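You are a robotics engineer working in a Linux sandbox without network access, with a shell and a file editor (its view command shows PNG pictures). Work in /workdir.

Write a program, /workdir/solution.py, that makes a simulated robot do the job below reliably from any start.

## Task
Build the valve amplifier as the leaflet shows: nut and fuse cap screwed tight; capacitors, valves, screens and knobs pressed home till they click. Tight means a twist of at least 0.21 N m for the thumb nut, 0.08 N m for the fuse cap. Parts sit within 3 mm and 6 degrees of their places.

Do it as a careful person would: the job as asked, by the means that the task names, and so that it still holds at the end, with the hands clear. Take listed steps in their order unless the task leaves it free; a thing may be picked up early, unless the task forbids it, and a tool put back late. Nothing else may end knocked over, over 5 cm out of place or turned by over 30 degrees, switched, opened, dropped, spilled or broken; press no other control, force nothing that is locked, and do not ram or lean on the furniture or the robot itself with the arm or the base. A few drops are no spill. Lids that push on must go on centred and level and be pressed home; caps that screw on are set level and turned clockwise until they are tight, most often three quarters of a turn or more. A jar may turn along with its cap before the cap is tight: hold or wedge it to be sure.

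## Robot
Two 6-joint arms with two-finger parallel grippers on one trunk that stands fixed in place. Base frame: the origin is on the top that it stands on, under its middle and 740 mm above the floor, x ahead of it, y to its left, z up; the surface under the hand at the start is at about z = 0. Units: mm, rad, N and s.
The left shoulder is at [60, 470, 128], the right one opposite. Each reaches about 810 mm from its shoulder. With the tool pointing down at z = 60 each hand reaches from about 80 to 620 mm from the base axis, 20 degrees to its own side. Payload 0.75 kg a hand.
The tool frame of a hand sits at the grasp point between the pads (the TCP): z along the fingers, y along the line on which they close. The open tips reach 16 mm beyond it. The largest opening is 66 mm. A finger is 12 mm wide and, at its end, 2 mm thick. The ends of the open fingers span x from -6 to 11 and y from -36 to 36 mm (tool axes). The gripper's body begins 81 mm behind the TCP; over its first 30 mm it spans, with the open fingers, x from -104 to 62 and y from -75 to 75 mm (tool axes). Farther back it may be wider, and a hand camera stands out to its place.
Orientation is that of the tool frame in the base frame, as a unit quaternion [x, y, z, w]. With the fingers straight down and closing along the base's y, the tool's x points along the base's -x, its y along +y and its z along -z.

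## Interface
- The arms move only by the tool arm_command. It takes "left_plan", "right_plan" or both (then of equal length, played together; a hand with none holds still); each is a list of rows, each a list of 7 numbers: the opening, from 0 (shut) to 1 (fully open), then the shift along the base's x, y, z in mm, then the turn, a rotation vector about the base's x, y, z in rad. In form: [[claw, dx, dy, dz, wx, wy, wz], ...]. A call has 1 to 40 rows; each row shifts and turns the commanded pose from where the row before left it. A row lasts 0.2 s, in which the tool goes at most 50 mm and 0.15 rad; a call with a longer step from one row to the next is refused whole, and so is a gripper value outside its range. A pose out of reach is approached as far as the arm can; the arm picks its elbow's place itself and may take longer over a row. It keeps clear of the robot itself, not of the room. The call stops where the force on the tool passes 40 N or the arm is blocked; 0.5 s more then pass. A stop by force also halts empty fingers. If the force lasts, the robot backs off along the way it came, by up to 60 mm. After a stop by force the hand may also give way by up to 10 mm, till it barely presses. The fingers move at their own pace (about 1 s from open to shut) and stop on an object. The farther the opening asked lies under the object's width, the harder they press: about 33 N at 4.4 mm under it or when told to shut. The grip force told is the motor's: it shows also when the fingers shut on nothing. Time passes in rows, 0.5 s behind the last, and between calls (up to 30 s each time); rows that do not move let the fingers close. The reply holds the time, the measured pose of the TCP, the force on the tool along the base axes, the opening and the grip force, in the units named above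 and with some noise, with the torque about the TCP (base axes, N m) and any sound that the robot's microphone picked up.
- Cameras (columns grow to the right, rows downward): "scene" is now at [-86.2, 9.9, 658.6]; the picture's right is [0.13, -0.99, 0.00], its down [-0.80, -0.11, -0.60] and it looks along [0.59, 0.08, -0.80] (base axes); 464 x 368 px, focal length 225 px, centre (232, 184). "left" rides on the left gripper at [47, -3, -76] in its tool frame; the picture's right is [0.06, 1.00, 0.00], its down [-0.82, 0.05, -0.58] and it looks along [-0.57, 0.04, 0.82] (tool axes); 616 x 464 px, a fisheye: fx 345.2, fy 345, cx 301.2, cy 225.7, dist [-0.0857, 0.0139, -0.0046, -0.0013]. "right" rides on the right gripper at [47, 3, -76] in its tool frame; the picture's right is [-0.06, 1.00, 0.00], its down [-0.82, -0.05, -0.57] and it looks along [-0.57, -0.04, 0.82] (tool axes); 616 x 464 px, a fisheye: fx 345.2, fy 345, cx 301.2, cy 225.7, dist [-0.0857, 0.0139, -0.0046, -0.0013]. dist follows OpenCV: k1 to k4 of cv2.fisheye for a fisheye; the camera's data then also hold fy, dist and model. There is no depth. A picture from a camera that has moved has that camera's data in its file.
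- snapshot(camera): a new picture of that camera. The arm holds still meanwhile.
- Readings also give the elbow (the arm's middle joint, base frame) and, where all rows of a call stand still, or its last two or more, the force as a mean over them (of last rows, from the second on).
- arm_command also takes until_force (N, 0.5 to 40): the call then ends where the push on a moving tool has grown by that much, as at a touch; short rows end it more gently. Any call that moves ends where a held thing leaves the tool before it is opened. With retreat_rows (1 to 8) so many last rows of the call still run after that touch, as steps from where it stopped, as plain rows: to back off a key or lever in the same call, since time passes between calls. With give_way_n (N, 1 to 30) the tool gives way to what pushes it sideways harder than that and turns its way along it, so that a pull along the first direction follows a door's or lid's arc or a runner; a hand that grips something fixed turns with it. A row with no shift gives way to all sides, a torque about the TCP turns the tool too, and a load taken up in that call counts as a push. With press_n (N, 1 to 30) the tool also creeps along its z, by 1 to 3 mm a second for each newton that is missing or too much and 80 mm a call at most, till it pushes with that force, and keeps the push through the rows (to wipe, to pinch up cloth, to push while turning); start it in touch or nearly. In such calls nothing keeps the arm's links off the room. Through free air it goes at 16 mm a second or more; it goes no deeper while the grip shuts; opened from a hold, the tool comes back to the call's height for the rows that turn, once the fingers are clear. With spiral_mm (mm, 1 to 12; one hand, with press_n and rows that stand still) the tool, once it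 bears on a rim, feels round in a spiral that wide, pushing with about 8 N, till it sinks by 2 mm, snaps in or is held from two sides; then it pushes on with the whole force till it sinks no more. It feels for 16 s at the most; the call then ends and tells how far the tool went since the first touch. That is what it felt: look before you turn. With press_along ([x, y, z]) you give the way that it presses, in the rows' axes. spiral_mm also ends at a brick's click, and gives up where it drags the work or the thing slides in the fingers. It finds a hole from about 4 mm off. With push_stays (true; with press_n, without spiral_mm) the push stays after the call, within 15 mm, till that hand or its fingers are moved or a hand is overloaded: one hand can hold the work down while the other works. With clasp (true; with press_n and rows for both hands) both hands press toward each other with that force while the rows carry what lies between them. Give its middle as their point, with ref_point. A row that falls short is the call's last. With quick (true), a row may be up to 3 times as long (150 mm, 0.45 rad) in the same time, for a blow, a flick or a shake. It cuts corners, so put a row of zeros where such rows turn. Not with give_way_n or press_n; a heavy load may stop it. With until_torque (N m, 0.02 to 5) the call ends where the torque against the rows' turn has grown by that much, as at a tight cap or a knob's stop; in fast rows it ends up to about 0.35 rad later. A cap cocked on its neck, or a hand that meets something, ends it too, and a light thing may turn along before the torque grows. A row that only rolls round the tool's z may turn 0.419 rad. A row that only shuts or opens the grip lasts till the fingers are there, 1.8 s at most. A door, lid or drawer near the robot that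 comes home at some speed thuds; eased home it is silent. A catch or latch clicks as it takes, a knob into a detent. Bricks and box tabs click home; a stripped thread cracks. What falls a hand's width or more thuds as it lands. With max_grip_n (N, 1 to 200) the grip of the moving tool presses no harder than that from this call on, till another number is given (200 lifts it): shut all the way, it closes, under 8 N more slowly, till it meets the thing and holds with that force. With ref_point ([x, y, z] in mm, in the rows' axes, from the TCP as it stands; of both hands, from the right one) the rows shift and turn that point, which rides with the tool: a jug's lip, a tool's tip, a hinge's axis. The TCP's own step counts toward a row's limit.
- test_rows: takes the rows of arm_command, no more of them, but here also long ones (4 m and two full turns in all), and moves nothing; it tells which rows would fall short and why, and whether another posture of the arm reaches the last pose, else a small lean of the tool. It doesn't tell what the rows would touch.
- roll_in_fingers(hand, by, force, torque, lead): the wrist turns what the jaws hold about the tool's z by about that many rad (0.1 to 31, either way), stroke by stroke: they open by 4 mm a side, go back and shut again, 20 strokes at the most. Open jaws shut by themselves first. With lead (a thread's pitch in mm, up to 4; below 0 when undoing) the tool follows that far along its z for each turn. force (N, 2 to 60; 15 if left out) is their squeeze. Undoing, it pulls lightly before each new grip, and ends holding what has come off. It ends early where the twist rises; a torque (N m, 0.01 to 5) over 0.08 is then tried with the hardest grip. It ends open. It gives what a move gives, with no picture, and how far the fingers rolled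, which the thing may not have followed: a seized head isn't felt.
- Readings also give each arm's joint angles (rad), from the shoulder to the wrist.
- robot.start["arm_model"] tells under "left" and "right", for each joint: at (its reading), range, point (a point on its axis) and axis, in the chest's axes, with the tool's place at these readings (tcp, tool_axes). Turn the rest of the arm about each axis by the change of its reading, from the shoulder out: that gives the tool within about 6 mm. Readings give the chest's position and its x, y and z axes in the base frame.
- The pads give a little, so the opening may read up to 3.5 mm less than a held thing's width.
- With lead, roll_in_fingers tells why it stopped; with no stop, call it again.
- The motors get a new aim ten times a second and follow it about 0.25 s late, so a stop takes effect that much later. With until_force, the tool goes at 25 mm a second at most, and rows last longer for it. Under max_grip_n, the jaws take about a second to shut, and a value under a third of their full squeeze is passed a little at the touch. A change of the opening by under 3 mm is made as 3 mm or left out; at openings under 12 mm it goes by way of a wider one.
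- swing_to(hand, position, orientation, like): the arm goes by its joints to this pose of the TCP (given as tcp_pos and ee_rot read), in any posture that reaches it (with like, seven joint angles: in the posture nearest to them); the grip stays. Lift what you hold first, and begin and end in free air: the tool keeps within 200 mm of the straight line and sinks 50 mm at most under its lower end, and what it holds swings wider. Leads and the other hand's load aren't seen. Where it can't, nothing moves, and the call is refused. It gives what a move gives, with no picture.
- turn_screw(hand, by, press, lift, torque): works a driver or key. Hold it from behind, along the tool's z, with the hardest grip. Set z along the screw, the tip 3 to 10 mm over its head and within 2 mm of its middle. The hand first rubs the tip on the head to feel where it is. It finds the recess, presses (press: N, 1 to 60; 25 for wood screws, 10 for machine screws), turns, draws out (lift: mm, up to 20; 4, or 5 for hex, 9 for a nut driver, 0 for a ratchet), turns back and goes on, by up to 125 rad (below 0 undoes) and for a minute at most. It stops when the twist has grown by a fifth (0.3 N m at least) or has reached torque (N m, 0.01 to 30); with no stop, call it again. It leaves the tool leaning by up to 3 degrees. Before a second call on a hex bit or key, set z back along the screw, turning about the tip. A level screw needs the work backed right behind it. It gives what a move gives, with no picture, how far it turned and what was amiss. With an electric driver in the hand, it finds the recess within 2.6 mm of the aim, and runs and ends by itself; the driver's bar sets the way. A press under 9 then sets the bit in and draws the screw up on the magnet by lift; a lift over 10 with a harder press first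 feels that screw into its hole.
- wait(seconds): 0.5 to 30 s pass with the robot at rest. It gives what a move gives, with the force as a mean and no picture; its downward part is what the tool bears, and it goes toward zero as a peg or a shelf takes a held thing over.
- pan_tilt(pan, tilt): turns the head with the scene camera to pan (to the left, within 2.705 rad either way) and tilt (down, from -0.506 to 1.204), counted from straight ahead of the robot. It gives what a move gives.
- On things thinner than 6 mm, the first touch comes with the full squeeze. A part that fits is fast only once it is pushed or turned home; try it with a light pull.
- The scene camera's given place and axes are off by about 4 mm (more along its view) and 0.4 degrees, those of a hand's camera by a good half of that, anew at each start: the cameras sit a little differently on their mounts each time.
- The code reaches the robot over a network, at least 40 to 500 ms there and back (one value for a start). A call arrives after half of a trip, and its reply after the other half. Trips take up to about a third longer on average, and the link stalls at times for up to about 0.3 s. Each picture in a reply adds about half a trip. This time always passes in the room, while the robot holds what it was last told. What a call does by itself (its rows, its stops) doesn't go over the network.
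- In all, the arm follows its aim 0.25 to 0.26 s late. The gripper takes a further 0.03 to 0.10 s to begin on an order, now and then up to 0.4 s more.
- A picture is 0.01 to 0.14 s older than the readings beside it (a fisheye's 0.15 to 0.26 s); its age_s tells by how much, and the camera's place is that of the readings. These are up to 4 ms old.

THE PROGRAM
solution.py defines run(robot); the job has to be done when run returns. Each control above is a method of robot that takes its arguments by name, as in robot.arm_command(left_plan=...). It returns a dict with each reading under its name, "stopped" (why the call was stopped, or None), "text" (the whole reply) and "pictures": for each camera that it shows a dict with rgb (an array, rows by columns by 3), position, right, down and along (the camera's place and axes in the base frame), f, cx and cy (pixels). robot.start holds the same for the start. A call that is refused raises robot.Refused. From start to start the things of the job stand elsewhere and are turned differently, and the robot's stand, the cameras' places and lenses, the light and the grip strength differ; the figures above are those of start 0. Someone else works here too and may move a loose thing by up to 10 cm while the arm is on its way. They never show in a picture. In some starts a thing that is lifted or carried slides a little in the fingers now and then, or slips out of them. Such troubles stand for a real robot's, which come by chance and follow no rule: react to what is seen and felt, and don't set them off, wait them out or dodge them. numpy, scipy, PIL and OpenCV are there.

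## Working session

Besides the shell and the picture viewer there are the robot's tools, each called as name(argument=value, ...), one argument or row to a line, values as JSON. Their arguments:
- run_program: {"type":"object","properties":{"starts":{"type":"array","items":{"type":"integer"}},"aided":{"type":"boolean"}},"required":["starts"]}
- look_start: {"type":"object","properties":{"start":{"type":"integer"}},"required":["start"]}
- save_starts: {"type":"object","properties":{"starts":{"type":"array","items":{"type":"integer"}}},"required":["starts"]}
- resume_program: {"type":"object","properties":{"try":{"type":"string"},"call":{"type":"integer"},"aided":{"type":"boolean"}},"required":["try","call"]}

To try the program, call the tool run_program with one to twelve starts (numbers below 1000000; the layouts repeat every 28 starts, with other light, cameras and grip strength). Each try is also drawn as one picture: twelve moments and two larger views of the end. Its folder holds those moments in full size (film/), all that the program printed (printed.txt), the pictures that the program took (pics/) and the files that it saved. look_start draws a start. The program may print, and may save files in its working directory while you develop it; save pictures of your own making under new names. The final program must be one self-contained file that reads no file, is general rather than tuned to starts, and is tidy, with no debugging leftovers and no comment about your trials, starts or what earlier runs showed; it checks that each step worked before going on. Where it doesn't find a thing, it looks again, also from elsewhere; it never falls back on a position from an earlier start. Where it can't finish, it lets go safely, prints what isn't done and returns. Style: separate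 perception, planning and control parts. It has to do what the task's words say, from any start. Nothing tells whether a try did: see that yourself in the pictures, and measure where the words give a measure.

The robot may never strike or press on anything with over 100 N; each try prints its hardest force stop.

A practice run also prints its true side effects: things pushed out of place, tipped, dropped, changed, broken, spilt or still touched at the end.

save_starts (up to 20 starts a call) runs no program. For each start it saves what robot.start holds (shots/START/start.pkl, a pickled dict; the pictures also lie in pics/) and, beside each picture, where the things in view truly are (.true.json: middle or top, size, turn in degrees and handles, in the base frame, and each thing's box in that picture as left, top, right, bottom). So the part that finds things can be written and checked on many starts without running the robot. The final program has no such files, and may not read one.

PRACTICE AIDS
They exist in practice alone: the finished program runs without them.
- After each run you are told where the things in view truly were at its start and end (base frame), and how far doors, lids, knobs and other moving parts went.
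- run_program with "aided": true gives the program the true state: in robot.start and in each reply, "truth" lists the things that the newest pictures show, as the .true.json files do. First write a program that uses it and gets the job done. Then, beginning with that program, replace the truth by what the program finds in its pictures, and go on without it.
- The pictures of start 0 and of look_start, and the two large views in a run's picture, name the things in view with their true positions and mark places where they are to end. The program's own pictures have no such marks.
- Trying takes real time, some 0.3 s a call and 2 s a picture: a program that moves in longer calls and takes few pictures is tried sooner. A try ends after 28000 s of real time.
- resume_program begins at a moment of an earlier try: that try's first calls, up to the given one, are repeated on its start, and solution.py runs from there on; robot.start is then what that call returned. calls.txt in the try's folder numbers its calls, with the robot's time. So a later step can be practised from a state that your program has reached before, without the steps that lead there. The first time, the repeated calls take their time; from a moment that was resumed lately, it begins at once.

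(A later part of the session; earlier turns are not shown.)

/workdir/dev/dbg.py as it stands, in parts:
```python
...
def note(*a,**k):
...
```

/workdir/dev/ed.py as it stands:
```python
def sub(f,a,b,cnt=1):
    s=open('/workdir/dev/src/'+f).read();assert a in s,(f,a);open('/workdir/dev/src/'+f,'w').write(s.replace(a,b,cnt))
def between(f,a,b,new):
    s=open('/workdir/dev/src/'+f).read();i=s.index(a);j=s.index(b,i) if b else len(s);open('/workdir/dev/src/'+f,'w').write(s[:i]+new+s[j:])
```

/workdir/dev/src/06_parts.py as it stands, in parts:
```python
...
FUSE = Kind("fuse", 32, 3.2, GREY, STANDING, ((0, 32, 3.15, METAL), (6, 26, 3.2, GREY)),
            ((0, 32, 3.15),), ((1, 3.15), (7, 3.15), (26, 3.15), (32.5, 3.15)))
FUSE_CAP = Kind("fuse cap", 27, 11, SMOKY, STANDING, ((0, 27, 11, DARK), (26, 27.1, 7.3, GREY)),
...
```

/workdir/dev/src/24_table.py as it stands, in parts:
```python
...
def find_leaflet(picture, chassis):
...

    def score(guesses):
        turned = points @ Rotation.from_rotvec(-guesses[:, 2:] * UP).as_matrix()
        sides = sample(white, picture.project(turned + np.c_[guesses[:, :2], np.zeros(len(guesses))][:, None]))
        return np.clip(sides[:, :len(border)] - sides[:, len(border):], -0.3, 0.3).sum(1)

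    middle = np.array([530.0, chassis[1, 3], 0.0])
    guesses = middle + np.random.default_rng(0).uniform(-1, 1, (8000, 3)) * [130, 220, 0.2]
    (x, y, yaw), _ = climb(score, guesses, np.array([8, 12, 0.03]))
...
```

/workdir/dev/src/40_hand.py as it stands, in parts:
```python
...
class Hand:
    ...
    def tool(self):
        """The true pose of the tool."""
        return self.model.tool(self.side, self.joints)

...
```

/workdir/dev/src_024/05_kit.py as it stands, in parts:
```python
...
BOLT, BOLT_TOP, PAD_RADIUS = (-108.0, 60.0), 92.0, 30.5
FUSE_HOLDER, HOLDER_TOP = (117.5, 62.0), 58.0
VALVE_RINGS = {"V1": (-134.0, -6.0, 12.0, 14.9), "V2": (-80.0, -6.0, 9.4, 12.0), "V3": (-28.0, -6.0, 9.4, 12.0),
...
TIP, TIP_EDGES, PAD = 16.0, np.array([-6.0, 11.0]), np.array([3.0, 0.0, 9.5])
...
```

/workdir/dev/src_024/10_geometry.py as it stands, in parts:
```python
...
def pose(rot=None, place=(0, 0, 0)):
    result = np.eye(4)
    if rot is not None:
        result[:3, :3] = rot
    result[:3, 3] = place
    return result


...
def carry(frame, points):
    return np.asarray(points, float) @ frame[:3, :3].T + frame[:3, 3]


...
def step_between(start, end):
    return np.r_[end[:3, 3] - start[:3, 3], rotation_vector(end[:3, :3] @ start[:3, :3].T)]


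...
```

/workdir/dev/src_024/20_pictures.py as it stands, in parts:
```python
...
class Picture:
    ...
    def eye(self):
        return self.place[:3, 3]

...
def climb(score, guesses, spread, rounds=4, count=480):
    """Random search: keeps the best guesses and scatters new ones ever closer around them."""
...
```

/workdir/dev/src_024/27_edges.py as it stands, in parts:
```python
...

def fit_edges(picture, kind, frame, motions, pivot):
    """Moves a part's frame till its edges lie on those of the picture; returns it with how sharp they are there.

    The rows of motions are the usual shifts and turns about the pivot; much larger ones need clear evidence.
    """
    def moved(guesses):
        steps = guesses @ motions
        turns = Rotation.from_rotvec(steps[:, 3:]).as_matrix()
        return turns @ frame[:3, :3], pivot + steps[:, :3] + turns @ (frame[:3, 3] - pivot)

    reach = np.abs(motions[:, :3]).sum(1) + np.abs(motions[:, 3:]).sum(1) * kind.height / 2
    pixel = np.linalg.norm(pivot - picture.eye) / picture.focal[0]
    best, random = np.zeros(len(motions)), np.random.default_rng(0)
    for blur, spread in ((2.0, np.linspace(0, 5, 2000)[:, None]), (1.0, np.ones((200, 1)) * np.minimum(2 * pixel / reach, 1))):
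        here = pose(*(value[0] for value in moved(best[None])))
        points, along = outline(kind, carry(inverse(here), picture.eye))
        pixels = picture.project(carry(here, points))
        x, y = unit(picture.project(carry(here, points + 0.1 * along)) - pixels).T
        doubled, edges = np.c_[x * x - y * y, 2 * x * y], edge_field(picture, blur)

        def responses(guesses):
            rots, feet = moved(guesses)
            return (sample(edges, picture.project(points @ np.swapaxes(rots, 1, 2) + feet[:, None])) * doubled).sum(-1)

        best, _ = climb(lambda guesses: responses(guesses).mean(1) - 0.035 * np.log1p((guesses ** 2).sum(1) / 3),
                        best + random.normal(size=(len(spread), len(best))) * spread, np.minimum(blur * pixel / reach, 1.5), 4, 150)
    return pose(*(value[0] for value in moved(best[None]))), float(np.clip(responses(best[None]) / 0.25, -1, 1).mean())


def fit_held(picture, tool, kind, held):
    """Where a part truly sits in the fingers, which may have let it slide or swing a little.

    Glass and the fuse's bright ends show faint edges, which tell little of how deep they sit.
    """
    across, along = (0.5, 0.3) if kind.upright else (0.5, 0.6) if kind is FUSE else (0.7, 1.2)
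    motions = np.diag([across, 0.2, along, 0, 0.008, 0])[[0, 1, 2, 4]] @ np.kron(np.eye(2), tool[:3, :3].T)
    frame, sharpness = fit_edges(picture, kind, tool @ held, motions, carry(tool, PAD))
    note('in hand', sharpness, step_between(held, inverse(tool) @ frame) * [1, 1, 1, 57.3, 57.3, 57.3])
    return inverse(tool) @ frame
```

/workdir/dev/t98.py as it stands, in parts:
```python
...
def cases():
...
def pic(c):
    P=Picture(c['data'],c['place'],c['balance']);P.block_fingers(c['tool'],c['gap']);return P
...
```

```bash
cd /workdir/dev; cat src/50_scout.py; cat src/20_pictures.py
```

```text
# =====================================================================================================
# Control: looking around
# =====================================================================================================

class Scout:
    """Takes the cameras around: calibrates the arms, maps the table and keeps track of the parts."""

    NEAR, EVERYWHERE = 150, 2000

    def __init__(self, rig):
        self.rig, self.model = rig, rig.calibration
        self.room, self.spots, self.views = None, None, {}

    def find_furniture(self):
        for pan in (None, 0.0, 0.35, -0.35):
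            if pan is not None:
                self.rig.call("pan_tilt", pan=pan, tilt=1.0)
            picture = self.rig.overview()
            chassis = find_chassis(picture)
            if chassis is not None:
                self.model.new_chassis_place(chassis)
                leaflet = find_leaflet(picture, chassis)
                room = self.room = self.rig.room = Room(self.model, leaflet, find_wall(picture, leaflet) - 8)
                spots = room.cells[::4, ::4].reshape(-1, 3) + UP * 10
                self.spots = spots[room.in_work_area(spots) & (np.abs(spots[:, 0] - 350) < 320) & (room.from_furniture(spots) > 12)]
                return
        raise Trouble("the chassis is not to be seen")

    def set_up_camera(self, hand):
        picture = Picture(self.rig.robot.start["pictures"][hand.side])
        picture.block_fingers(picture.place @ inverse(self.model.mounts[hand.side]), MAX_GAP)
        wood = self.spots[~self.room.hidden(picture.eye, self.spots) & (self.room.from_furniture(self.spots) > 25)]
        hand.balance = white_balance(picture, wood)
        self.views[hand.side] = ViewPlanner(self.room, hand.side, picture)

    def view(self, hand, index):
        """A picture from one of the planned views, or from as far towards it as the arm gets."""
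        try:
            hand.travel(self.views[hand.side].postures[index], rest=3)
        except Trouble:
            hand.send(hand.still(3))
        return hand.look()

    def sight_chassis(self, picture, rough):
        """Adds what the picture tells of the chassis to the calibration; tells whether it was made out."""
        side, joints, _ = picture.taken
        camera = inverse(self.model.chassis) @ picture.place
        if rough:
            camera = search_chassis(picture, camera)
        camera, information, share = track_chassis(picture, camera, picture.blocked, [], np.array([10] * 3 + [0.1] * 3))
        if share > 0.6:
            self.model.add(side, joints, camera, information)
        return share > 0.6

    def survey_with(self, hand, unseen):
        """Calibrates one arm on the chassis, then looks at the unseen spots of its side. Returns the pictures."""
        side, views = hand.side, self.views[hand.side]
        cover, pictures, sighted = views.coverage(self.spots), [], 0
        while sighted < 6:
            index = views.for_calibration(hand.posture)
            if index is None or len(pictures) > 14:
                raise Trouble(f"the {side} hand's camera does not make out the chassis")
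            pictures.append(self.view(hand, index))
            sighted += self.sight_chassis(pictures[-1], sighted < 3)
            unseen &= ~cover[index] | (sighted < 3)
        own = (self.spots[:, 1] > self.model.chassis[1, 3] - 40) | (side == "right")
        for _ in range(10):
            index = views.for_table(cover[:, unseen & own], hand.posture)
            if index is None:
                break
            pictures.append(self.view(hand, index))
            self.sight_chassis(pictures[-1], False)
            unseen &= ~cover[index]
        hand.park()
        self.model.mounts[side] = camera_seat(pictures, self.model.mounts[side])
        for _ in range(3):
            self.model.refit()
        return pictures

    def survey(self):
        for hand in self.rig.hands.values():
            hand.correct(hand.parking, 200, 0)
        self.find_furniture()
        unseen, pictures = np.ones(len(self.spots), bool), []
        for hand in self.rig.hands.values():
            self.set_up_camera(hand)
            pictures += self.survey_with(hand, unseen)
        for picture in pictures:
            self.rig.place(picture)
        self.book(take_stock(pictures, self.room, KIT), pictures)

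    def book(self, parts, pictures):
        self.room.parts += parts
        for picture in pictures:
            self.room.bare |= bare_cells(picture, self.room.cells)
        self.room.update_clutter()

    def search(self, kind, near, radius):
        """Takes new pictures of the table around a place and books a part of this kind that they show, however it lies."""
        spots = self.spots[np.linalg.norm((self.spots - near)[:, :2], axis=1) < radius]
        unseen, pictures = np.ones(len(spots), bool), []
        for side in sorted(SIDES, key=lambda side: np.linalg.norm(self.model.arms[side].shoulder - near)):
            hand, views = self.rig.hands[side], self.views[side]
            hand.claw = 1.0
            views.refresh()
            cover = views.coverage(spots)
            for _ in range(10):
                index = views.for_table(cover[:, unseen], hand.posture)
                if index is None:
                    break
                pictures.append(self.view(self.rig.use(side), index))
                unseen &= ~cover[index]
        if kind is FUSE and not self.room.loose(EMPTY_STAND):
            kind = FUSE_STAND
        found = take_stock(pictures, self.room, {kind: 1}, self.room.parts, any_state=kind is not FUSE_STAND)
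        note('search', kind.name, radius, [(f.middle, f.state, round(f.fit, 2)) for f in found])
        self.book(found, pictures)

    def inspect(self, part, move):
        """Looks at a part from close by, if need be from several sides, and books it as it is seen."""
        hand, eyes, found = self.rig.use(move.side), [], False
        hand.claw = 1.0
        while len(eyes) < 2 + found:
            tool = lookout(self.room, hand.side, part, move.take.tool, eyes)
            if tool is None:
                raise Trouble(f"the {hand.side} hand gets no view of the {part.kind.name}")
            hand.travel(hand.arm.solve(tool), rest=3)
            picture = hand.look()
            eyes.append(picture.eye)
            seen = seen_close(picture, part)
            note('look', part.kind.name, seen.state, 'fit', float(seen.fit), 'view', seen.view, 'way', float(part.way_round), float(seen.way_round), 'moved', seen.middle - part.middle, 'turn', math.degrees(math.acos(np.clip(seen.axis @ part.axis, -1, 1))))
            if seen.fit > 0.17:
                self.room.parts[self.room.parts.index(part)] = seen
                part, found = seen, True
                if part.state != LYING or part.way_round > 0.35:
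                    break
        if not found:
            self.room.parts.remove(part)
            self.search(payload(part).kind, part.middle, self.NEAR)
            raise Trouble(f"the {part.kind.name} is not where it was")
        return part

    def chassis_seen(self, picture, held, doubt):
        """The chassis frame as a hand's camera sees it past the part in the fingers, or None.

        The chassis may have slid on the table by about so many mm.
        """
        side, joints, _ = picture.taken
        guess = inverse(self.model.chassis) @ picture.place
        blocked = picture.behind([row for part in (*self.room.parts, *self.room.seated, held) for row in part.cylinders()])
        for slid in (False, True):
            camera, information, share = track_chassis(picture, slide_chassis(picture, guess, doubt) if slid else guess, blocked,
                                                       ["BOLT"] * bool(self.room.filled), np.array([2.0] * 3 + [0.008] * 3))
            note('track', float(share), 'shift', (picture.place @ inverse(camera) @ inverse(self.model.chassis) @ np.r_[held.foot, 1])[:3] - held.foot)
            if share > (0.45 if slid else 0.6):
                self.model.new_chassis_place(picture.place @ inverse(camera))
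                self.model.add(side, joints, camera, information)
                self.rig.place(picture)
                return picture.place @ inverse(camera)
        return None

    def find_chassis_again(self, hand, kind, held):
        """Looks for the chassis from further off, with a part held in the fingers."""
        views = self.views[hand.side]
        views.refresh(hand.load)
        for doubt in (16, 45, 45):
            index = views.for_calibration(hand.posture)
            if index is not None:
                picture = self.view(hand, index)
                if self.chassis_seen(picture, Part.at(kind, hand.tool @ held), doubt) is not None:
                    return
        raise Trouble("the chassis is not where it was")


# =====================================================================================================
# Perception: pictures
# =====================================================================================================

FINGER_EDGES = np.array([[[9.0, 3.4, 13.5], [16.0, 17.6, -21.0]],       # front; y counts from the gripping face
                         [[7.0, -0.1, 15.7], [0.5, -0.1, 15.8]],        # tip
                         [[-2.5, 0.2, 12.3], [-22.0, 5.35, -45.0]]])    # back
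FINGER_OUTLINE = np.array([[8.6, -0.1, 15.7], [-1.3, -0.1, 15.8], [-12.8, 2.9, -18.0], [-24.3, 5.9, -51.7],
                           [-30.0, 3.0, -80.0], [10.0, 45.0, -80.0], [30.0, 36.0, -51.0], [29.5, 20.0, -49.5],
                           [16.0, 17.6, -21.0], [8.6, 2.5, 15.7]])


class Picture:
    """A camera's picture, with the camera's pose in the base frame as well as it is known."""

    def __init__(self, data, balance=1.0):
        self.rgb, self.balance = np.ascontiguousarray(data["rgb"], np.uint8), np.float32(balance)
        u, _, v = np.linalg.svd(np.column_stack([data["right"], data["down"], data["along"]]))
        self.place = pose(u @ v, data["position"])
        self.taken = None
        self.focal = np.array([data["f"], data.get("fy", data["f"])], float)
        self.centre = np.array([data["cx"], data["cy"]], float)
        self.lens = np.array(data["dist"], float) if data.get("model") == "fisheye" else None
        self.blocked = np.zeros(self.rgb.shape[:2], np.uint8)
        if self.lens is not None:
            self.blocked[:] = 1
            cv2.circle(self.blocked, tuple(self.centre.astype(int)), int(0.885 * self.focal[0]), 0, -1)

    @property
    def eye(self):
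        return self.place[:3, 3]

    @property
    @lru_cache(maxsize=1)
    def smooth(self):
        return cv2.GaussianBlur(self.rgb.astype(np.float32) * self.balance, (0, 0), 0.8) + 8

    @cached_property
    def margin(self):
        """The blocked pixels, with those near them and near the border."""
        return cv2.dilate(self.blocked, np.ones((41, 41)), borderType=cv2.BORDER_CONSTANT, borderValue=1)

    def bent(self, angle):
        a, k = angle * angle, self.lens
        return angle * (1 + a * (k[0] + a * (k[1] + a * (k[2] + a * k[3]))))

    def pixels(self, local):
        """Where points given in the camera's axes show."""
        if self.lens is None:
            return local[..., :2] / np.maximum(local[..., 2:], 1e-3) * self.focal + self.centre
        off = np.hypot(local[..., 0], local[..., 1]) + 1e-9
        angle = np.arctan2(off, local[..., 2])
        radius = self.bent(np.minimum(angle, 1.2)) + np.maximum(angle - 1.2, 0)
        return local[..., :2] * (radius / off)[..., None] * self.focal + self.centre

    def project(self, points, place=None):
        place = self.place if place is None else place
        return self.pixels((points - place[:3, 3]) @ place[:3, :3])

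    def rays(self, pixels):
        flat = (np.asarray(pixels, float) - self.centre) / self.focal
        if self.lens is None:
            return unit(np.concatenate([flat, np.ones_like(flat[..., :1])], -1)) @ self.place[:3, :3].T
        radius = np.linalg.norm(flat, axis=-1, keepdims=True) + 1e-12
        angles = np.linspace(0, 1.25, 500)
        angle = np.interp(radius, self.bent(angles), angles)
        return np.concatenate([flat * np.sin(angle) / radius, np.cos(angle)], -1) @ self.place[:3, :3].T

    def on_level(self, pixels, height):
        """The points at that height which the pixels show."""
        rays = self.rays(pixels)
        return self.eye + rays * (height - self.eye[2]) / np.minimum(rays[..., 2:], -0.02)

    def sees(self, points, blocked=None):
        return sample(self.blocked if blocked is None else blocked, self.project(points), 1) == 0

    def block_fingers(self, tool, gap):
        for side in (-1, 1):
            ring = (FINGER_OUTLINE + [0, gap / 2, 0]) * [1, side, 1]
            dense = np.concatenate([np.linspace(a, b, 6) for a, b in zip(ring, np.roll(ring, -1, 0))])
            outline = np.round(self.project(carry(tool, dense))).astype(np.int32)
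            cv2.fillPoly(self.blocked, [outline], 1)
            cv2.polylines(self.blocked, [outline], True, 1, 5)

    def behind(self, cylinders):
        """The blocked pixels, with those that these cylinders cover."""
        blocked = self.blocked.copy()
        angles = np.arange(12)[:, None] * math.pi / 6
        for *middle, ax, ay, az, radius, half in cylinders:
            axis = np.array([ax, ay, az])
            first, second = square_to(axis)
            ring = middle + (radius + 1.5) * (np.cos(angles) * first + np.sin(angles) * second)
            corners = self.project(np.r_[ring + axis * half, ring - axis * half])
            cv2.fillConvexPoly(blocked, cv2.convexHull(np.round(corners).astype(np.int32)), 1)
        return blocked


def sample(image, pixels, outside=0):
    """The image's values at pixel positions of any shape."""
    flat = np.asarray(pixels, np.float32).reshape(-1, 2)
    count = len(flat)
    rows = np.zeros((count // 1024 + 1, 1024, 2), np.float32)
    rows.reshape(-1, 2)[:count] = flat
    kind = cv2.INTER_NEAREST if image.dtype == np.uint8 else cv2.INTER_LINEAR
    values = cv2.remap(image, rows, None, kind, borderValue=(outside,) * 4)
    return values.reshape((-1,) + image.shape[2:])[:count].reshape(pixels.shape[:-1] + image.shape[2:])


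def blueness(picture):
    return np.log(picture.smooth[..., 2] / picture.smooth[..., 0])


def white_balance(picture, points):
    """Colour gains that bring the wood, which shows at most of these points, to its usual tone."""
    points = points[picture.sees(points)]
    tint = np.percentile(sample(blueness(picture), picture.project(points)), 35) + 0.67 if len(points) > 10 else 0.0
    return np.exp(tint * np.array([0.55, 0, -0.55]))


class Scan:
    """Short lines across the edges that a model predicts, on which the real edges are looked for."""

    STEP = 0.25

    def __init__(self, pixels, along, towards, reach, blocked):
        across = unit(np.stack([-along[:, 1], along[:, 0]], 1))
        self.across = across * np.where((across * towards).sum(1) < 0, -1, 1)[:, None]
        self.pixels = pixels
        self.offsets = np.arange(-reach, reach + 0.01, self.STEP)
        self.free = sample(blocked, self.line(0), 1) == 0

    def line(self, shift):
        return self.pixels[:, None] + (self.offsets + shift)[None, :, None] * self.across[:, None]

    def rise(self, image, width=0.75):
        return sample(image, self.line(width)) - sample(image, self.line(-width))

    def ridge(self, image):
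        return sample(image, self.line(0)) - (sample(image, self.line(-2)) + sample(image, self.line(2))) / 2

    def peaks(self, response, least):
        """The best place on each line, and whether it is a clear peak in free view."""
        best = np.where(self.free, response, -np.inf).argmax(1)
        rows, inner = np.arange(len(best)), np.clip(best, 1, len(self.offsets) - 2)
        good = (best == inner) & (response[rows, best] > least) & self.free[rows, inner - 1] & self.free[rows, inner + 1]
        return self.pixels + self.offsets[best][:, None] * self.across, good


def robust_fit(misses, start, spread, tolerance, rounds=4):
    """Minimises misses(x), in pixels and with outliers, near x = 0; returns x and the data's information."""
    x = np.array(start, float)
    for _ in range(rounds):
        miss = misses(x)
        slopes = np.array([(misses(x + d) - miss) / d.sum() for d in np.diag(np.minimum(spread, 1) * 1e-3)])
        weighted = slopes / (1 + (miss / tolerance) ** 2) / tolerance ** 2
        information = weighted @ slopes.T
        x -= np.linalg.solve(information + np.diag(spread ** -2.0), weighted @ miss + x / spread ** 2)
    return x, information


def camera_seat(pictures, mount):
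    """Where a hand's camera truly sits, from the outline of the open fingers in several of its pictures."""
    image, picture = sum(p.smooth.max(-1) / np.median(p.smooth.max(-1)) for p in pictures) / len(pictures), pictures[0]
    points, along, outward = [], [], []
    for side in (-1, 1):
        for (a, b), out in zip(FINGER_EDGES, ([1, 0, 0], [0, -1, 0], [0, -1, 0])):
            count = 8 if np.linalg.norm(b - a) < 10 else 16
            points += list((np.linspace(a, b, count) + [0, MAX_GAP / 2, 0]) * [1, side, 1])
            along += [unit(b - a) * [1, side, 1]] * count
            outward += [np.array(out) * [1, side, 1]] * count
    points, along, outward = np.array(points), np.array(along), np.array(outward)
    shift, spread = np.zeros(6), np.array([2.0] * 3 + [0.002] * 3)
    for reach in (26, 14, 7, 4, 2):
        place = nudged(mount, shift)
        pixels = picture.project(points, place)
        scan = Scan(pixels, picture.project(points + 0.1 * along, place) - pixels,
                    picture.project(points + 0.1 * outward, place) - pixels, reach, np.zeros_like(picture.blocked))
        found, good = scan.peaks(scan.rise(image), 0.03)
        shift, _ = robust_fit(lambda x: ((picture.project(points, nudged(mount, x)) - found) * scan.across).sum(1)[good],
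                              shift, spread, max(0.5, reach / 4))
    return nudged(mount, shift) if good.mean() > 0.5 else mount


def climb(score, guesses, spread, rounds=4, count=480):
    """Random search: keeps the best guesses and scatters new ones ever closer around them."""
    random = np.random.default_rng(0)
    for _ in range(rounds):
        best = guesses[np.argsort(-score(guesses))[:3 + count // 50]]
        guesses = np.r_[best, np.resize(best, (count, len(spread))) + random.normal(size=(count, len(spread))) * spread]
        spread = spread * 0.45
    scores = score(guesses)
    return guesses[scores.argmax()], scores.max()
```

```bash
cd /workdir/dev; cat t102.py; cat t98.py; cat t99.py; cat t100.py; cat show.sh; cat ed.py
```

```text
import glob,re,sys
for d in sorted(glob.glob('/workdir/runs/%s_start*'%sys.argv[1])):
    out=[];on=False;cur=None
    for l in open(d+'/notes.txt'):
        t=re.sub(r' +',' ',l.split('] ',1)[1].strip()).replace('[ ','[').replace(' ]',']')
        if t.startswith('====='): on=re.match(r'===== V\d',t);name=t[6:]
        if not on: continue
        if t.startswith('plan'): slant=t.split()[2]
        if t.startswith('taken'): cur=[name+'/'+slant];out.append(cur)
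        if t.startswith('peck'):
            v=[float(x) for x in t.split('[')[1].split(']')[0].split()];cur.append('%.1f(%.1f)%s'%(-v[2],(v[0]**2+v[1]**2)**.5,'' if t.endswith('True') else 'f'))
        if t.startswith('down'): cur.append('D%s'%t.split(']')[0].split()[-1])
    print(d[-3:],' | '.join(' '.join(c[:6]) for c in out if len(c)>1)[:420])
from lib import *
import glob,re
np.set_printoptions(precision=1,suppress=True,linewidth=170)
def cases():
  import os
  if os.path.exists('fuse_looks.pkl'): return pickle.load(open('fuse_looks.pkl','rb'))
  out=[]
  for d in sorted(glob.glob('/workdir/runs/02[45]_start*')):
    run=d.split('/')[-1];D=load(run);L=D['log'];on=False;first=False
    for l in open(d+'/notes.txt'):
        if '=====' in l: on=l.strip().endswith('===== fuse')
        if not on: continue
        if 'taken' in l: first=True
        if 'in hand' in l:
            n=int(l[1:].split()[0]);e=L[n-1];t=[t for t in e.get('truth',[]) if t[0]=='fuse']
            data=dict(e['data']);data['rgb']=e['data']['rgb']
            out.append(dict(run=run,n=n,first=first,data=data,place=e['place'],balance=e['balance'],tool=e['place']@inverse(e['mount']),gap=e['gap'],held=e['state']['held'],tilt=t[0][2] if t else None,mid=t[0][1] if t else None));first=False
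  pickle.dump(out,open('fuse_looks.pkl','wb'));return out
def pic(c):
    P=Picture(c['data'],c['place'],c['balance']);P.block_fingers(c['tool'],c['gap']);return P
def crop(c,helds,kind=FUSE):
    P=pic(c);ctr=P.project(carry(c['tool']@c['held'],UP*16)).astype(int);x0,y0=ctr-[22,40];S=6
    im=cv2.resize(np.uint8(255*(c['data']['rgb'][y0:y0+80,x0:x0+44]/255.)**.6),None,fx=S,fy=S,interpolation=cv2.INTER_CUBIC)
    for h,col in zip(helds,((0,255,0),(255,0,0))):
        f=c['tool']@h;pts,_=outline(kind,carry(inverse(f),P.eye))
        for p in (P.project(carry(f,pts))-[x0,y0]+.5)*S: cv2.circle(im,tuple(map(int,p)),1,col,-1)
    return im
if __name__=='__main__':
    C=[c for c in cases() if (c['run'][-3:],c['n']) in (('376',221),('386',267),('391',211),('373',253),('364',222),('345',234))]
    a=[crop(c,[]) for c in C];b=[crop(c,[c['held'],fit_held(pic(c),c['tool'],FUSE,c['held'])]) for c in C]
    sheet(a+b,6,'v',labels=[c['run'][-3:] for c in C]*2)
from t98 import *
import dataclasses,lib
def fh(picture, tool, kind, held,across=.5,along=.6,tilt=.008):
    motions = np.diag([across, 0.2, along, 0, tilt, 0])[[0, 1, 2, 4]] @ np.kron(np.eye(2), tool[:3, :3].T)
    frame, sharpness = fit_edges(picture, kind, tool @ held, motions, carry(tool, PAD))
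    return inverse(tool) @ frame,sharpness
print([f.name for f in dataclasses.fields(FUSE)])
K2=dataclasses.replace(FUSE,walls=((7,32,3.1),),rims=((7,3.0),(26,3.15),(32.5,3.15)))
for c in cases():
    P=pic(c);s=''
    for K in (FUSE,K2):
        h,sh=fh(P,c['tool'],K,c['held']);d=step_between(c['held'],h)*[1,1,1,57.3,57.3,57.3]
        s+=' | %.2f x%5.1f z%5.1f t%5.1f abs %4.1f'%(sh,d[0],d[2],d[4],np.degrees(np.arccos((c['tool']@h)[2,2])))
    print(c['run'][-3:],c['n'],'F' if c['first'] else ' ','slant %3.0f'%np.degrees(np.arcsin(c['held'][0,2])),'true',c['tilt'],s)
from t98 import *
import dataclasses,lib
def fh(picture, tool, kind, held,across=.5,along=.6,tilt=.008):
    motions = np.diag([across, 0.2, along, 0, tilt, 0])[[0, 1, 2, 4]] @ np.kron(np.eye(2), tool[:3, :3].T)
    frame, sharpness = fit_edges(picture, kind, tool @ held, motions, carry(tool, PAD))
    return inverse(tool) @ frame,sharpness
K2=dataclasses.replace(FUSE,walls=((7,32,3.1),),rims=((7,3.0),(26,3.15),(32.5,3.15)))
ims=[];lab=[]
for c in cases():
    if c['first'] and c['run'][-3:] not in('376','322','367','369','331'): continue
    P=pic(c);s=''
    for t in (.02,.05):
        h,sh=fh(P,c['tool'],K2,c['held'],tilt=t);d=step_between(c['held'],h)*[1,1,1,57.3,57.3,57.3]
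        s+=' | %.2f x%5.1f z%5.1f t%5.1f abs %4.1f'%(sh,d[0],d[2],d[4],np.degrees(np.arccos((c['tool']@h)[2,2])))
    print(c['run'][-3:],c['n'],'F' if c['first'] else ' ','slant %3.0f'%np.degrees(np.arcsin(c['held'][0,2])),'true',c['tilt'],s)
    if c['run'][-3:] in('376','322','367') and c['n'] not in(224,228,233): ims.append(crop(c,[c['held'],h],K2));lab.append('%s %d'%(c['run'][-3:],c['n']))
sheet(ims,7,'v',labels=lab)
show () 
{ 
    awk -v a=$2 -v b=$3 '{n=substr($1,2)+0; if(n>=a&&n<=b) print}' /workdir/runs/${B:-025}_start$1/notes.txt | grep -v -E "\] gap |changed by as much|torque grew" | sed -E 's/ +/ /g; s/\[ /[/g; s/ \]/]/g' | cut -c1-170
}
def sub(f,a,b,cnt=1):
    s=open('/workdir/dev/src/'+f).read();assert a in s,(f,a);open('/workdir/dev/src/'+f,'w').write(s.replace(a,b,cnt))
def between(f,a,b,new):
    s=open('/workdir/dev/src/'+f).read();i=s.index(a);j=s.index(b,i) if b else len(s);open('/workdir/dev/src/'+f,'w').write(s[:i]+new+s[j:])
```

```bash
cd /workdir/dev; cat t103.py; cat t104.py; cat t96.py; cat dbg_plain.py; cat build.py; cat lib.py
```

```text
from t68 import *
for run,call,kind in (('025_start374',475,GREEN_VALVE),('025_start379',849,SCREEN)):
    D,C,room,pics=state(run,call-3);part=room.loose(kind)[0];seat=[s for s in STEPS if s not in room.filled and s.kind is kind][0]
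    print(run,part.middle,part.axis,'leaflet',room.leaflet[:2,3],room.leaflet[:2,0],'wall',room.wall)
    print('furn',room.from_furniture(part.middle[None]),'clutter',room.from_clutter(part.middle[None]),[(p.kind.name,p.middle) for p in room.parts if p is not part and np.linalg.norm(p.middle-part.middle)<90])
    for rev in (False,True):
      pt=part.reversed() if rev else part
      if rev and kind is not SCREEN: continue
      P=MovePlanner(room,pt,seat,[]);P.cylinders=room.cylinders(without=part);m=P.plan();print('plan',rev,m and (m.side,m.grip.slant,m.cost))
      for side in SIDES:
        arm=C.arms[side]
        for slant in RAISING_SLANTS+RELAYING_SLANTS:
            grip=Grip(kind,slant);tools=pt.frame@SPINS@grip.tool
            roll=np.abs(tools[...,2,1]);us=(tools[...,2,2]<(-0.55 if slant>0 else -0.45))&(roll<0.51)
            if not us.any(): continue
            tools=tools[us];ease=np.minimum(arm.ease(tools),arm.ease(shifted(tools,UP*50))+0.05)
            ok=ease>-.1
            if not ok.any(): continue
            ce=ball_centres(tools,BODY_BALLS);r=BODY_BALLS[:,3]
            kn=(room.from_known(ce,P.cylinders)-r).min(-1);cl=(room.from_clutter(ce)-r).min(-1);wl=(room.wall-ce[...,0]-r).min(-1)
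            ra=(room.from_furniture(ce+UP*50*np.array([.5,1])[:,None,None,None])-r).min((0,2));fc=P.finger_costs(tools,grip)[0]
            i=np.argmax(np.where(ok,np.min([kn,cl,ra],0),-999))
            print('  ',side,slant,'ease %.2f known %.0f clutter %.0f wall %.0f raised %.0f fing %.1f'%(ease[i],kn[i],cl[i],wl[i],ra[i],fc[i]))
from t68 import *
for run,call,kind,true in (('025_start374',476,GREEN_VALVE,[658,318]),('025_start379',849,SCREEN,[591,-169])):
    D,C,room,pics=state(run,call-3);part=room.loose(kind)[0];seat=[s for s in STEPS if s not in room.filled and s.kind is kind][0]
    print(run,part.middle,'leaflet',room.leaflet[:2,3],room.leaflet[:2,0])
    P=MovePlanner(room,part,seat,[])
    for side in SIDES:
        arm=C.arms[side]
        for slant in (-142,-128,-116,-105,-90,-75,-61,-55,-48,36,43,50,61,75,90,105,116,128,142):
            grip=Grip(kind,slant);tools=part.frame@SPINS@grip.tool
            roll=tools[...,2,1];us=(tools[...,2,2]<-0.4)&(abs(roll)<0.72)
            tools=tools[us];roll=roll[us]
            if not us.any(): continue
            ease=np.minimum(arm.ease(tools),arm.ease(shifted(tools,UP*50))+0.05)
            body=room.least_clearance(tools,BODY_BALLS,P.cylinders);th,tb=room.clearances(tools,hand_balls(grip.width+6)[:28],P.cylinders)
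            s=['r%.0f e%.2f b%.0f f%.1f t%.1f'%(np.degrees(np.arcsin(roll[i])),ease[i],body[i],th[i].min(),tb[i].min()) for i in range(len(tools)) if ease[i]>-.1 and body[i]>-3 and th[i].min()>-7 and tb[i].min()>-2.5]
            if s: print('  ',side,slant,' | '.join(s))
# planner with walls: worst costs
from lib import *
import glob,os
KINDS={k.name:k for k in KIT}
from t24 import stocked
for run in RUNS[int(sys.argv[1])::2]:
    room,pics=stocked(run);lay=int(run.split('start')[1])%28
    room.wall=(700 if lay in (2,3,21,22,24,26) else 750)-8
    loose=list(room.parts);out=[];t=time.time()
    for seat in STEPS:
        tgt=seat.frame(room.calibration.chassis,seat.home)[:3,3]
        part=min([p for p in loose if p.kind is (FUSE_STAND if seat.kind is FUSE else seat.kind)],key=lambda p:np.linalg.norm(p.middle-tgt));loose.remove(part);w='';c=0
        for k in range(5):
            m=MovePlanner(room,part,seat,[]).plan()
            if m is None: w+='NONE';c=999;break
            arm=room.calibration.arms[m.side];c=c or m.cost
            if lookout(room,m.side,part,m.take.tool,[]) is None: w+='(NOLOOK)'
            e=min(arm.ease(m.take.tool),arm.ease(m.leave.tool));b=room.least_clearance(m.take.tool,BODY_BALLS,room.cylinders(part))
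            w+='%s%d%s%s '%(m.side[0],m.grip.slant,'(e%.2f)'%e if e<0.1 else '','(b%.0f)'%b if b<9 else '');room.parts.remove(part)
            if m.stop is None: room.filled.append(seat);break
            part=m.stop;room.parts.append(part)
        if c>62 or '(' in w or (seat.kind is FUSE and (c>15)): out.append('%s %.0f:%s'%(seat.name,c,w.strip()))
    print(run[4:],'%.0fs'%(time.time()-t),' | '.join(out),flush=True)
import pickle, time, traceback, random, resource
LOG=[];_call=Rig.call;_look=Hand.look;_build=Builder.build;STATE={};RIG=[]
QUIET=('_tcp_pos','_ee_rot','_ft_force','_moment','_finger_gap','_grasp_force','_joint angles','_elbow','chest ','head pan','joints allow','mean force','stops so far')
def VARIANT(name,options):
    v=random.SystemRandom().choice(options);note('variant',name,v);return v
def save():
    rig=RIG[0];room=rig.room
    pickle.dump(dict(log=LOG,cal=rig.calibration.__dict__|{'arms':None},leaflet=room.leaflet if room else None,wall=room.wall if room else 2000,bare=room.bare if room else None),open('log.pkl','wb'))
def note(*a,**k):
    STATE.update(k)
    if a[0]=='=====': STATE['step']=a[1];save()
    if a[0]=='picture':
        if a[1]: LOG[-1]['tag']=a[1]+' '+STATE.get('step','')
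        return
    if a[0] in('look','track'): LOG[-1]['tag']=a[0]+' '+STATE.get('step','')
    t=[e['o']['t'] for e in LOG[-5:] if 't' in e['o']]
    open('notes.txt','a').write('[%d %.0fs] '%(len(LOG),t[-1] if t else 0)+' '.join(str(x) if not isinstance(x,float) else '%.2f'%x for x in a).replace('array','')+'\n')
    if a[0] in('GIVEN UP','CRASH'): print(*a)
def call(self,control,**a):
    r=_call(self,control,**a)
    if r.get('t',0)>3600: raise RuntimeError('too long')
    a={k:np.array(v,np.float32) if 'plan' in k else v for k,v in a.items()}
    extra=' | '.join(l for l in r['text'].split('\n') if l.strip() and not any(k in l for k in QUIET) and not l.startswith('t:') and not l.startswith('truth'))
    LOG.append(dict(kind=control,args=a,o={k:v for k,v in r.items() if k not in('pictures','text','truth') and 'chest' not in k and 'elbow' not in k},tool={h:x.tool for h,x in self.hands.items()},text=extra if control!='snapshot' else '',tag='',chassis=self.calibration.chassis if self.calibration.chassis_places else None,state=dict(STATE)))
    if control!='snapshot' and (extra or r['stopped']): note('   ',(extra or r['stopped'])[:150])
    if control=='snapshot':
        LOG[-1]['data']={k:v for k,v in r['pictures'][a['camera']].items() if k!='rgb'}
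        if 'truth' in r: LOG[-1]['truth']=[(t['name'],t['centre'],t.get('tilt'),t.get('foot_top_z')) for t in r['truth']]
        if self.room: LOG[-1].update(parts=[(p.kind.name,p.foot,p.axis) for p in self.room.parts],filled=[s.name for s in self.room.filled])
    return r
def look(self):
    p=_look(self);LOG[-1].update(place=p.place,side=self.side,gap=self.gap,joints=self.joints,mount=self.model.mount(self.side),balance=self.balance);return p
def build(self):
    RIG.append(self.rig)
    try: _build(self)
    except Exception: print(traceback.format_exc());note('CRASH')
    note('END','cpu',time.process_time(),'MB',resource.getrusage(resource.RUSAGE_SELF).ru_maxrss//1024);save()
Rig.call=call;Hand.look=look;Builder.build=build
np.set_printoptions(precision=1,suppress=True,linewidth=170)
import sys,glob,re
def source(upto=99):
    return ''.join(open(f).read() for f in sorted(glob.glob('/workdir/dev/src/*.py')) if int(f.split('/')[-1][:2])<=upto)
if __name__=='__main__':
    s=source()
    if '--final' in sys.argv: s=re.sub(r'(?m)^( *note\(.*|.*# note)\n','',s)
    else:
        for extra in sys.argv[1:]: s+='\n\n'+open('/workdir/dev/'+extra).read()
    compile(s,'solution.py','exec');open('/workdir/solution.py','w').write(s)
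import build,pickle,json,time,sys
exec(compile(build.source(),'lib_src','exec'))
def note(*a,**k): pass
_Picture=Picture
def Picture(data,place=None,balance=1.0):
    p=_Picture(data,balance)
    if place is not None: p.place=place
    return p
from tools import sheet,load,snaps
np.set_printoptions(precision=2,suppress=True,linewidth=170)
def truth(s):
    seen={}
    for c in ['scene','left','right']:
        for t in json.load(open(f'/workdir/shots/{s%28}/pics/000_{c}.true.json'))['things']: seen[(t['name'],tuple(t['centre']))]=t
    return list(seen.values())
def given(d):
    u,_,vt=np.linalg.svd(np.array([d['right'],d['down'],d['along']]).T);return pose(u@vt,d['position'])
def session(run):
    D=load(run);C=Calibration();C.__dict__.update({k:v for k,v in D['cal'].items() if k!='arms'})
    room=Room(C,D['leaflet'],D.get('wall',2000));pics=[]
    for i,e in enumerate(D['log']):
        if 'joints' in e:
            T=C.tool(e['side'],e['joints']);P=Picture(e['data'],T@C.mount(e['side']),e.get('balance',1.0));P.block_fingers(T,e['gap']);P.taken=e['side'],e['joints'],e['gap'];P.tag=e['tag'];P.index=i+1;P.tool=T;pics.append(P)
    return D,C,room,pics
RUNS=['008_start0','008_start12','008_start25']+['009_start%d'%s for s in (1,15,22,9,18,23,27,2,19,7)]
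NAMES={'ring transformer':TRANSFORMER,'clamp disc':DISC,'fuse':FUSE_STAND,'thumb nut':NUT,'blue capacitor':CAPACITOR,'red rectifier valve':RED_VALVE,'large black valve':BLACK_VALVE,'small green valve':GREEN_VALVE,'valve screen':SCREEN,'red knob':RED_KNOB,'blue knob':BLUE_KNOB,'yellow knob':YELLOW_KNOB,'fuse cap':FUSE_CAP}
def true_parts(s): return [(NAMES[t['name']],np.array(t['centre'],float)) for t in truth(s) if t['name'] in NAMES]
```

```bash
cd /workdir/dev; . ./show.sh; show 376 215 250; python3 t100.py
```

```text
[215 593s] at False [-0.9 0.1 -0.7] [0.5 -1.4 3.3]
[216 595s] taken [2.7 -0.8 35.9] [0.4 0.2 -57.3]
[221 604s] in hand 0.81 [-3.6 0.2 1.8 0. -4.5 -0.]
[221 604s] track 0.85 shift [-0.3 -2.1 -0.2]
[223 609s] settled 2 [-0.2 -0.4 -0.] [0. 0.2 -0.1]
[224 612s] first [0.7 -1.9 -0.9] [1.5 -1.6 12.5]
[224 612s] peck [0.7 -1.9 -0.9] [-0.2 0.1] [1.5 -1.6 12.5] 5.20 True
[226 614s] in hand 0.62 [0.2 0. 0. -0. 0.3 0.]
[226 614s] track 0.84 shift [0.2 0.3 -0.4]
[228 618s] settled 2 [-0.2 0.1 -0.9] [0.4 0.1 -0.2]
[229 620s] first [1. -1.8 -1.] [-1.8 0.5 13.9]
[229 620s] peck [1. -1.8 -1.] [-0.5 0.2] [-1.8 0.5 13.9] 5.20 True
[231 623s] in hand 0.72 [0.2 -0.1 6.7 -0. -5.9 0.]
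[231 623s] track 0.83 shift [-0.2 0.3 -0.3]
[236 633s] settled 4 [-0.9 0.8 0.1] [0.4 0. 0.4]
[237 635s] first [0.1 1.6 -5.] [0.5 -1.1 3.5]
[238 637s] peck [0.4 1.3 -7.6] [0.2 -0.3] [0.6 -1.2 3.6] 5.20 False
[239 639s] down [3.5 -6.3 5.8] [4.1 -6.8 18.] 5.20
[240 640s] down [3.7 -7.8 4.3] [1.5 -6.2 19.6] 5.20
[244 645s] ===== fuse cap
[246 649s] look fuse cap standing fit 0.75 view 1.00 way 0.00 0.00 moved [0.3 -1.4 0.] turn 0.00
[246 649s] plan left 0 0.19 16.00 [559.7 550.7 13.5] [0. 0. 1.] -> None
[248 654s] settled 1 [-0.5 1.3 0.4] [0. 0.2 -0.1]
[250 658s] at False [-0.5 -0.2 0.4] [1.1 1. 2.8]
322 230 F slant   0 true 1  | 0.79 x -0.1 z  0.4 t -0.8 abs  1.0 | 0.79 x -0.3 z  0.3 t -1.3 abs  1.5
322 237   slant   0 true 3  | 0.75 x  0.4 z  0.1 t  0.4 abs  0.7 | 0.75 x  0.7 z  0.1 t  1.1 abs  1.4
331 197 F slant  20 true 2  | 0.52 x -4.9 z  0.0 t -6.4 abs  6.1 | 0.55 x -4.6 z -1.0 t -9.2 abs  8.9
345 237   slant  35 true 1  | 0.99 x  4.0 z  4.2 t  8.0 abs  8.1 | 0.99 x  4.3 z  4.2 t  8.4 abs  8.5
345 239   slant  35 true 1  | 0.98 x  4.0 z  4.6 t  8.4 abs  8.7 | 0.99 x  4.3 z  4.3 t  8.6 abs  8.9
345 247   slant  35 true 4  | 0.92 x  4.4 z  4.9 t  8.1 abs  9.6 | 1.00 x  2.8 z  8.4 t  8.6 abs 10.1
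345 249   slant  35 true 6  | 0.99 x  2.1 z  8.9 t  8.1 abs  4.9 | 0.92 x  4.4 z  4.4 t  8.1 abs  4.8
345 256   slant  35 true 11  | 1.00 x  2.3 z  8.8 t  8.0 abs  1.4 | 0.98 x  4.1 z  5.6 t  8.2 abs  1.5
367 218 F slant  -0 true 1  | 0.79 x  0.0 z  0.5 t -0.8 abs  0.9 | 0.78 x -0.2 z  0.4 t -1.3 abs  1.3
367 224   slant  -0 true 1  | 0.75 x  0.3 z  0.5 t -0.3 abs  0.3 | 0.75 x  0.3 z  0.6 t -0.4 abs  0.3
367 228   slant  -0 true 1  | 0.76 x  0.3 z  0.5 t -0.3 abs  0.6 | 0.76 x  0.4 z  0.4 t -0.3 abs  0.6
367 233   slant  -0 true 2  | 0.77 x  0.5 z  0.4 t  0.1 abs  1.3 | 0.78 x  0.6 z  0.3 t  0.3 abs  1.6
367 241   slant  -0 true 3  | 0.76 x  0.6 z  0.4 t  0.1 abs  1.5 | 0.76 x  0.6 z  0.3 t  0.1 abs  1.5
369 214 F slant -10 true 0  | 0.61 x  0.4 z  0.5 t -0.1 abs  0.3 | 0.62 x  0.6 z  0.6 t  0.3 abs  0.5
369 222   slant -10 true 1  | 0.63 x  0.5 z  0.5 t  0.0 abs  0.8 | 0.63 x  0.6 z  0.5 t  0.2 abs  0.7
369 232   slant -10 true 2  | 0.70 x  1.2 z  0.7 t  0.6 abs  0.3 | 0.57 x  1.6 z  0.2 t  2.8 abs  2.5
376 221 F slant   0 true 1  | 0.76 x -0.4 z -0.0 t -0.7 abs  0.9 | 0.77 x -0.6 z -0.0 t -1.1 abs  1.2
376 226   slant   0 true 9  | 0.70 x  0.7 z -0.0 t  1.5 abs  6.4 | 0.70 x  1.0 z -0.1 t  2.2 abs  7.0
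376 231   slant   0 true 14  | 0.66 x -1.8 z  7.3 t -9.3 abs  4.6 | 0.59 x  4.1 z -1.0 t 10.2 abs 14.9
389 241   slant  10 true 0  | 0.83 x  0.1 z  0.3 t -0.4 abs  0.6 | 0.82 x  0.1 z  0.3 t -0.4 abs  0.6
391 238   slant  10 true 1  | 0.73 x  0.1 z  0.3 t -0.2 abs  0.8 | 0.75 x -2.5 z  3.6 t-11.1 abs 10.2
```

```bash
cd /workdir/dev; cp -r src src_025; cat > e1.py <<'EOF'
from ed import *
sub('06_parts.py',"((0, 32, 3.15),), ((1, 3.15), (7, 3.15), (26, 3.15), (32.5, 3.15)))","((7, 32, 3.1),), ((7, 3.0), (26, 3.15), (32.5, 3.15)))")
sub('05_kit.py',"(117.5, 62.0)","(117.8, 61.8)")
sub('27_edges.py',"def fit_edges(picture, kind, frame, motions, pivot):","def fit_edges(picture, kind, frame, motions, pivot, bound=np.inf):")
sub('27_edges.py',"much larger ones need clear evidence.\n","much larger ones need clear evidence, and none\n    is more than `bound` times as large.\n")
between('27_edges.py',"        best, _ = climb(lambda guesses","    return pose(*(value[0]","""        def score(guesses):
            prior = 0.035 * np.log1p((guesses ** 2).sum(1) / 3) + np.maximum(np.abs(guesses).max(1) - bound, 0)
            return responses(guesses).mean(1) - prior

        guesses = best + random.normal(size=(len(spread), len(best))) * spread
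        best, _ = climb(score, guesses, np.minimum(blur * pixel / reach, 1.5), 4, 150)
""")
between('27_edges.py',"    Glass and the fuse's bright","    note('in hand'","""    Glass shows faint edges, which tell little of how deep it sits. The thin fuse has too few to be followed far, and
    they hardly tell its tilt where the camera looks along it.
    \"\"\"
    across, along, swing, bound = (0.5, 0.3, 0.008, np.inf) if kind.upright else (0.7, 1.2, 0.008, np.inf)
    if kind is FUSE:
        across, along, swing, bound = 0.5, 0.6, 0.025 if held[0, 2] < 0.26 else 0.004, 3
    motions = np.diag([across, 0.2, along, 0, swing, 0])[[0, 1, 2, 4]] @ np.kron(np.eye(2), tool[:3, :3].T)
    frame, sharpness = fit_edges(picture, kind, tool @ held, motions, carry(tool, PAD), bound)
""")
EOF
python3 e1.py; cat > t108.py <<'EOF'
from t98 import *
for c in cases():
    P=pic(c);h=fit_held(P,c['tool'],FUSE,c['held']);d=step_between(c['held'],h)*[1,1,1,57.3,57.3,57.3]
    print(c['run'][-3:],c['n'],'F' if c['first'] else ' ','slant %3.0f'%np.degrees(np.arcsin(c['held'][0,2])),'true',c['tilt'],' x%5.1f y%5.1f z%5.1f t%5.1f abs %4.1f'%(d[0],d[1],d[2],d[4],np.degrees(np.arccos((c['tool']@h)[2,2]))))
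EOF
OMP_NUM_THREADS=1 python3 t108.py
```

```text
321 232 F slant  -0 true 0  x -0.4 y  0.1 z -0.0 t -0.8 abs  0.7
322 230 F slant   0 true 1  x -0.2 y  0.0 z  0.3 t -1.1 abs  1.2
322 237   slant   0 true 3  x  0.5 y -0.0 z  0.2 t  0.6 abs  0.8
323 232 F slant  -0 true 1  x  0.1 y  0.1 z  0.5 t -1.0 abs  0.6
324 216 F slant   0 true 1  x -0.3 y  0.1 z -0.3 t -0.3 abs  0.4
327 218 F slant  -0 true 1  x  0.1 y -0.2 z  0.5 t -1.0 abs  1.0
330 291 F slant  -0 true 0  x  0.2 y  0.3 z  0.9 t -0.4 abs  0.4
331 197 F slant  20 true 2  x -1.6 y -0.3 z -0.3 t -0.4 abs  0.7
333 199 F slant   0 true 1  x -0.3 y -0.1 z  0.0 t -0.7 abs  1.0
335 209 F slant   0 true 0  x  0.2 y -0.2 z  0.8 t -1.2 abs  1.7
341 225 F slant -10 true 0  x -0.2 y  0.2 z -0.2 t  0.7 abs  0.8
345 234 F slant  35 true 1  x  0.5 y  0.0 z  0.8 t -0.1 abs  0.5
345 237   slant  35 true 1  x  0.3 y -0.0 z  0.5 t -0.5 abs  0.4
345 239   slant  35 true 1  x  0.1 y -0.0 z  1.1 t -0.3 abs  0.1
345 247   slant  35 true 4  x  1.7 y -0.2 z  2.0 t  0.6 abs  2.1
345 249   slant  35 true 6  x  1.7 y -0.2 z  2.0 t  0.6 abs  2.7
345 256   slant  35 true 11  x  1.8 y -0.2 z  2.0 t  0.7 abs  6.6
346 217 F slant -20 true 0  x  0.9 y  0.1 z  0.3 t  0.9 abs  0.8
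364 222 F slant   0 true 0  x -0.5 y  0.3 z  0.1 t -0.7 abs  0.8
367 218 F slant  -0 true 1  x -0.0 y -0.1 z  0.4 t -1.0 abs  1.0
367 224   slant  -0 true 1  x  0.3 y -0.2 z  0.6 t -0.4 abs  0.3
367 228   slant  -0 true 1  x  0.3 y -0.2 z  0.4 t -0.4 abs  0.5
367 233   slant  -0 true 2  x  0.6 y -0.2 z  0.3 t  0.1 abs  1.4
367 241   slant  -0 true 3  x  0.5 y -0.2 z  0.4 t -0.0 abs  1.4
369 214 F slant -10 true 0  x  0.5 y  0.1 z  0.5 t  0.1 abs  0.3
369 222   slant -10 true 1  x  0.6 y  0.0 z  0.6 t  0.2 abs  0.6
369 232   slant -10 true 2  x  1.1 y  0.2 z  0.9 t  0.7 abs  0.4
373 253 F slant  35 true 0  x  0.2 y  0.2 z  0.4 t -0.1 abs  0.6
374 223 F slant -19 true 1  x  0.8 y  0.2 z  0.4 t  0.7 abs  0.6
374 241 F slant   9 true 1  x -0.2 y  0.2 z  0.1 t -1.1 abs  1.2
376 221 F slant   0 true 1  x -0.5 y  0.1 z  0.1 t -0.9 abs  1.0
376 226   slant   0 true 9  x  0.7 y  0.1 z -0.0 t  1.5 abs  6.4
376 231   slant   0 true 14  x  1.7 y  0.0 z  1.7 t  0.4 abs  5.0
379 215 F slant  -0 true 2  x -0.0 y -0.1 z  0.5 t -1.6 abs  2.1
379 234 F slant -10 true 1  x -0.6 y  0.1 z -0.2 t -0.3 abs  0.4
380 216 F slant   0 true 1  x -0.5 y -0.1 z -0.3 t -0.0 abs  0.4
384 231 F slant  -0 true 1  x -0.8 y -0.1 z -0.1 t -1.4 abs  1.6
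386 267 F slant   0 true 0  x -0.2 y  0.4 z  0.3 t -1.1 abs  1.3
389 218 F slant  -0 true 1  x -0.2 y  0.1 z  0.3 t -0.9 abs  0.9
389 236 F slant  10 true 0  x  0.1 y  0.2 z  0.3 t -0.4 abs  0.2
389 241   slant  10 true 0  x  0.2 y  0.2 z  0.2 t -0.3 abs  0.5
391 211 F slant   0 true 1  x -0.2 y -0.2 z  0.8 t -1.5 abs  1.7
391 233 F slant  10 true 0  x  0.1 y -0.1 z  0.2 t -0.2 abs  0.1
391 238   slant  10 true 1  x  0.1 y -0.2 z  0.3 t -0.3 abs  0.8
```

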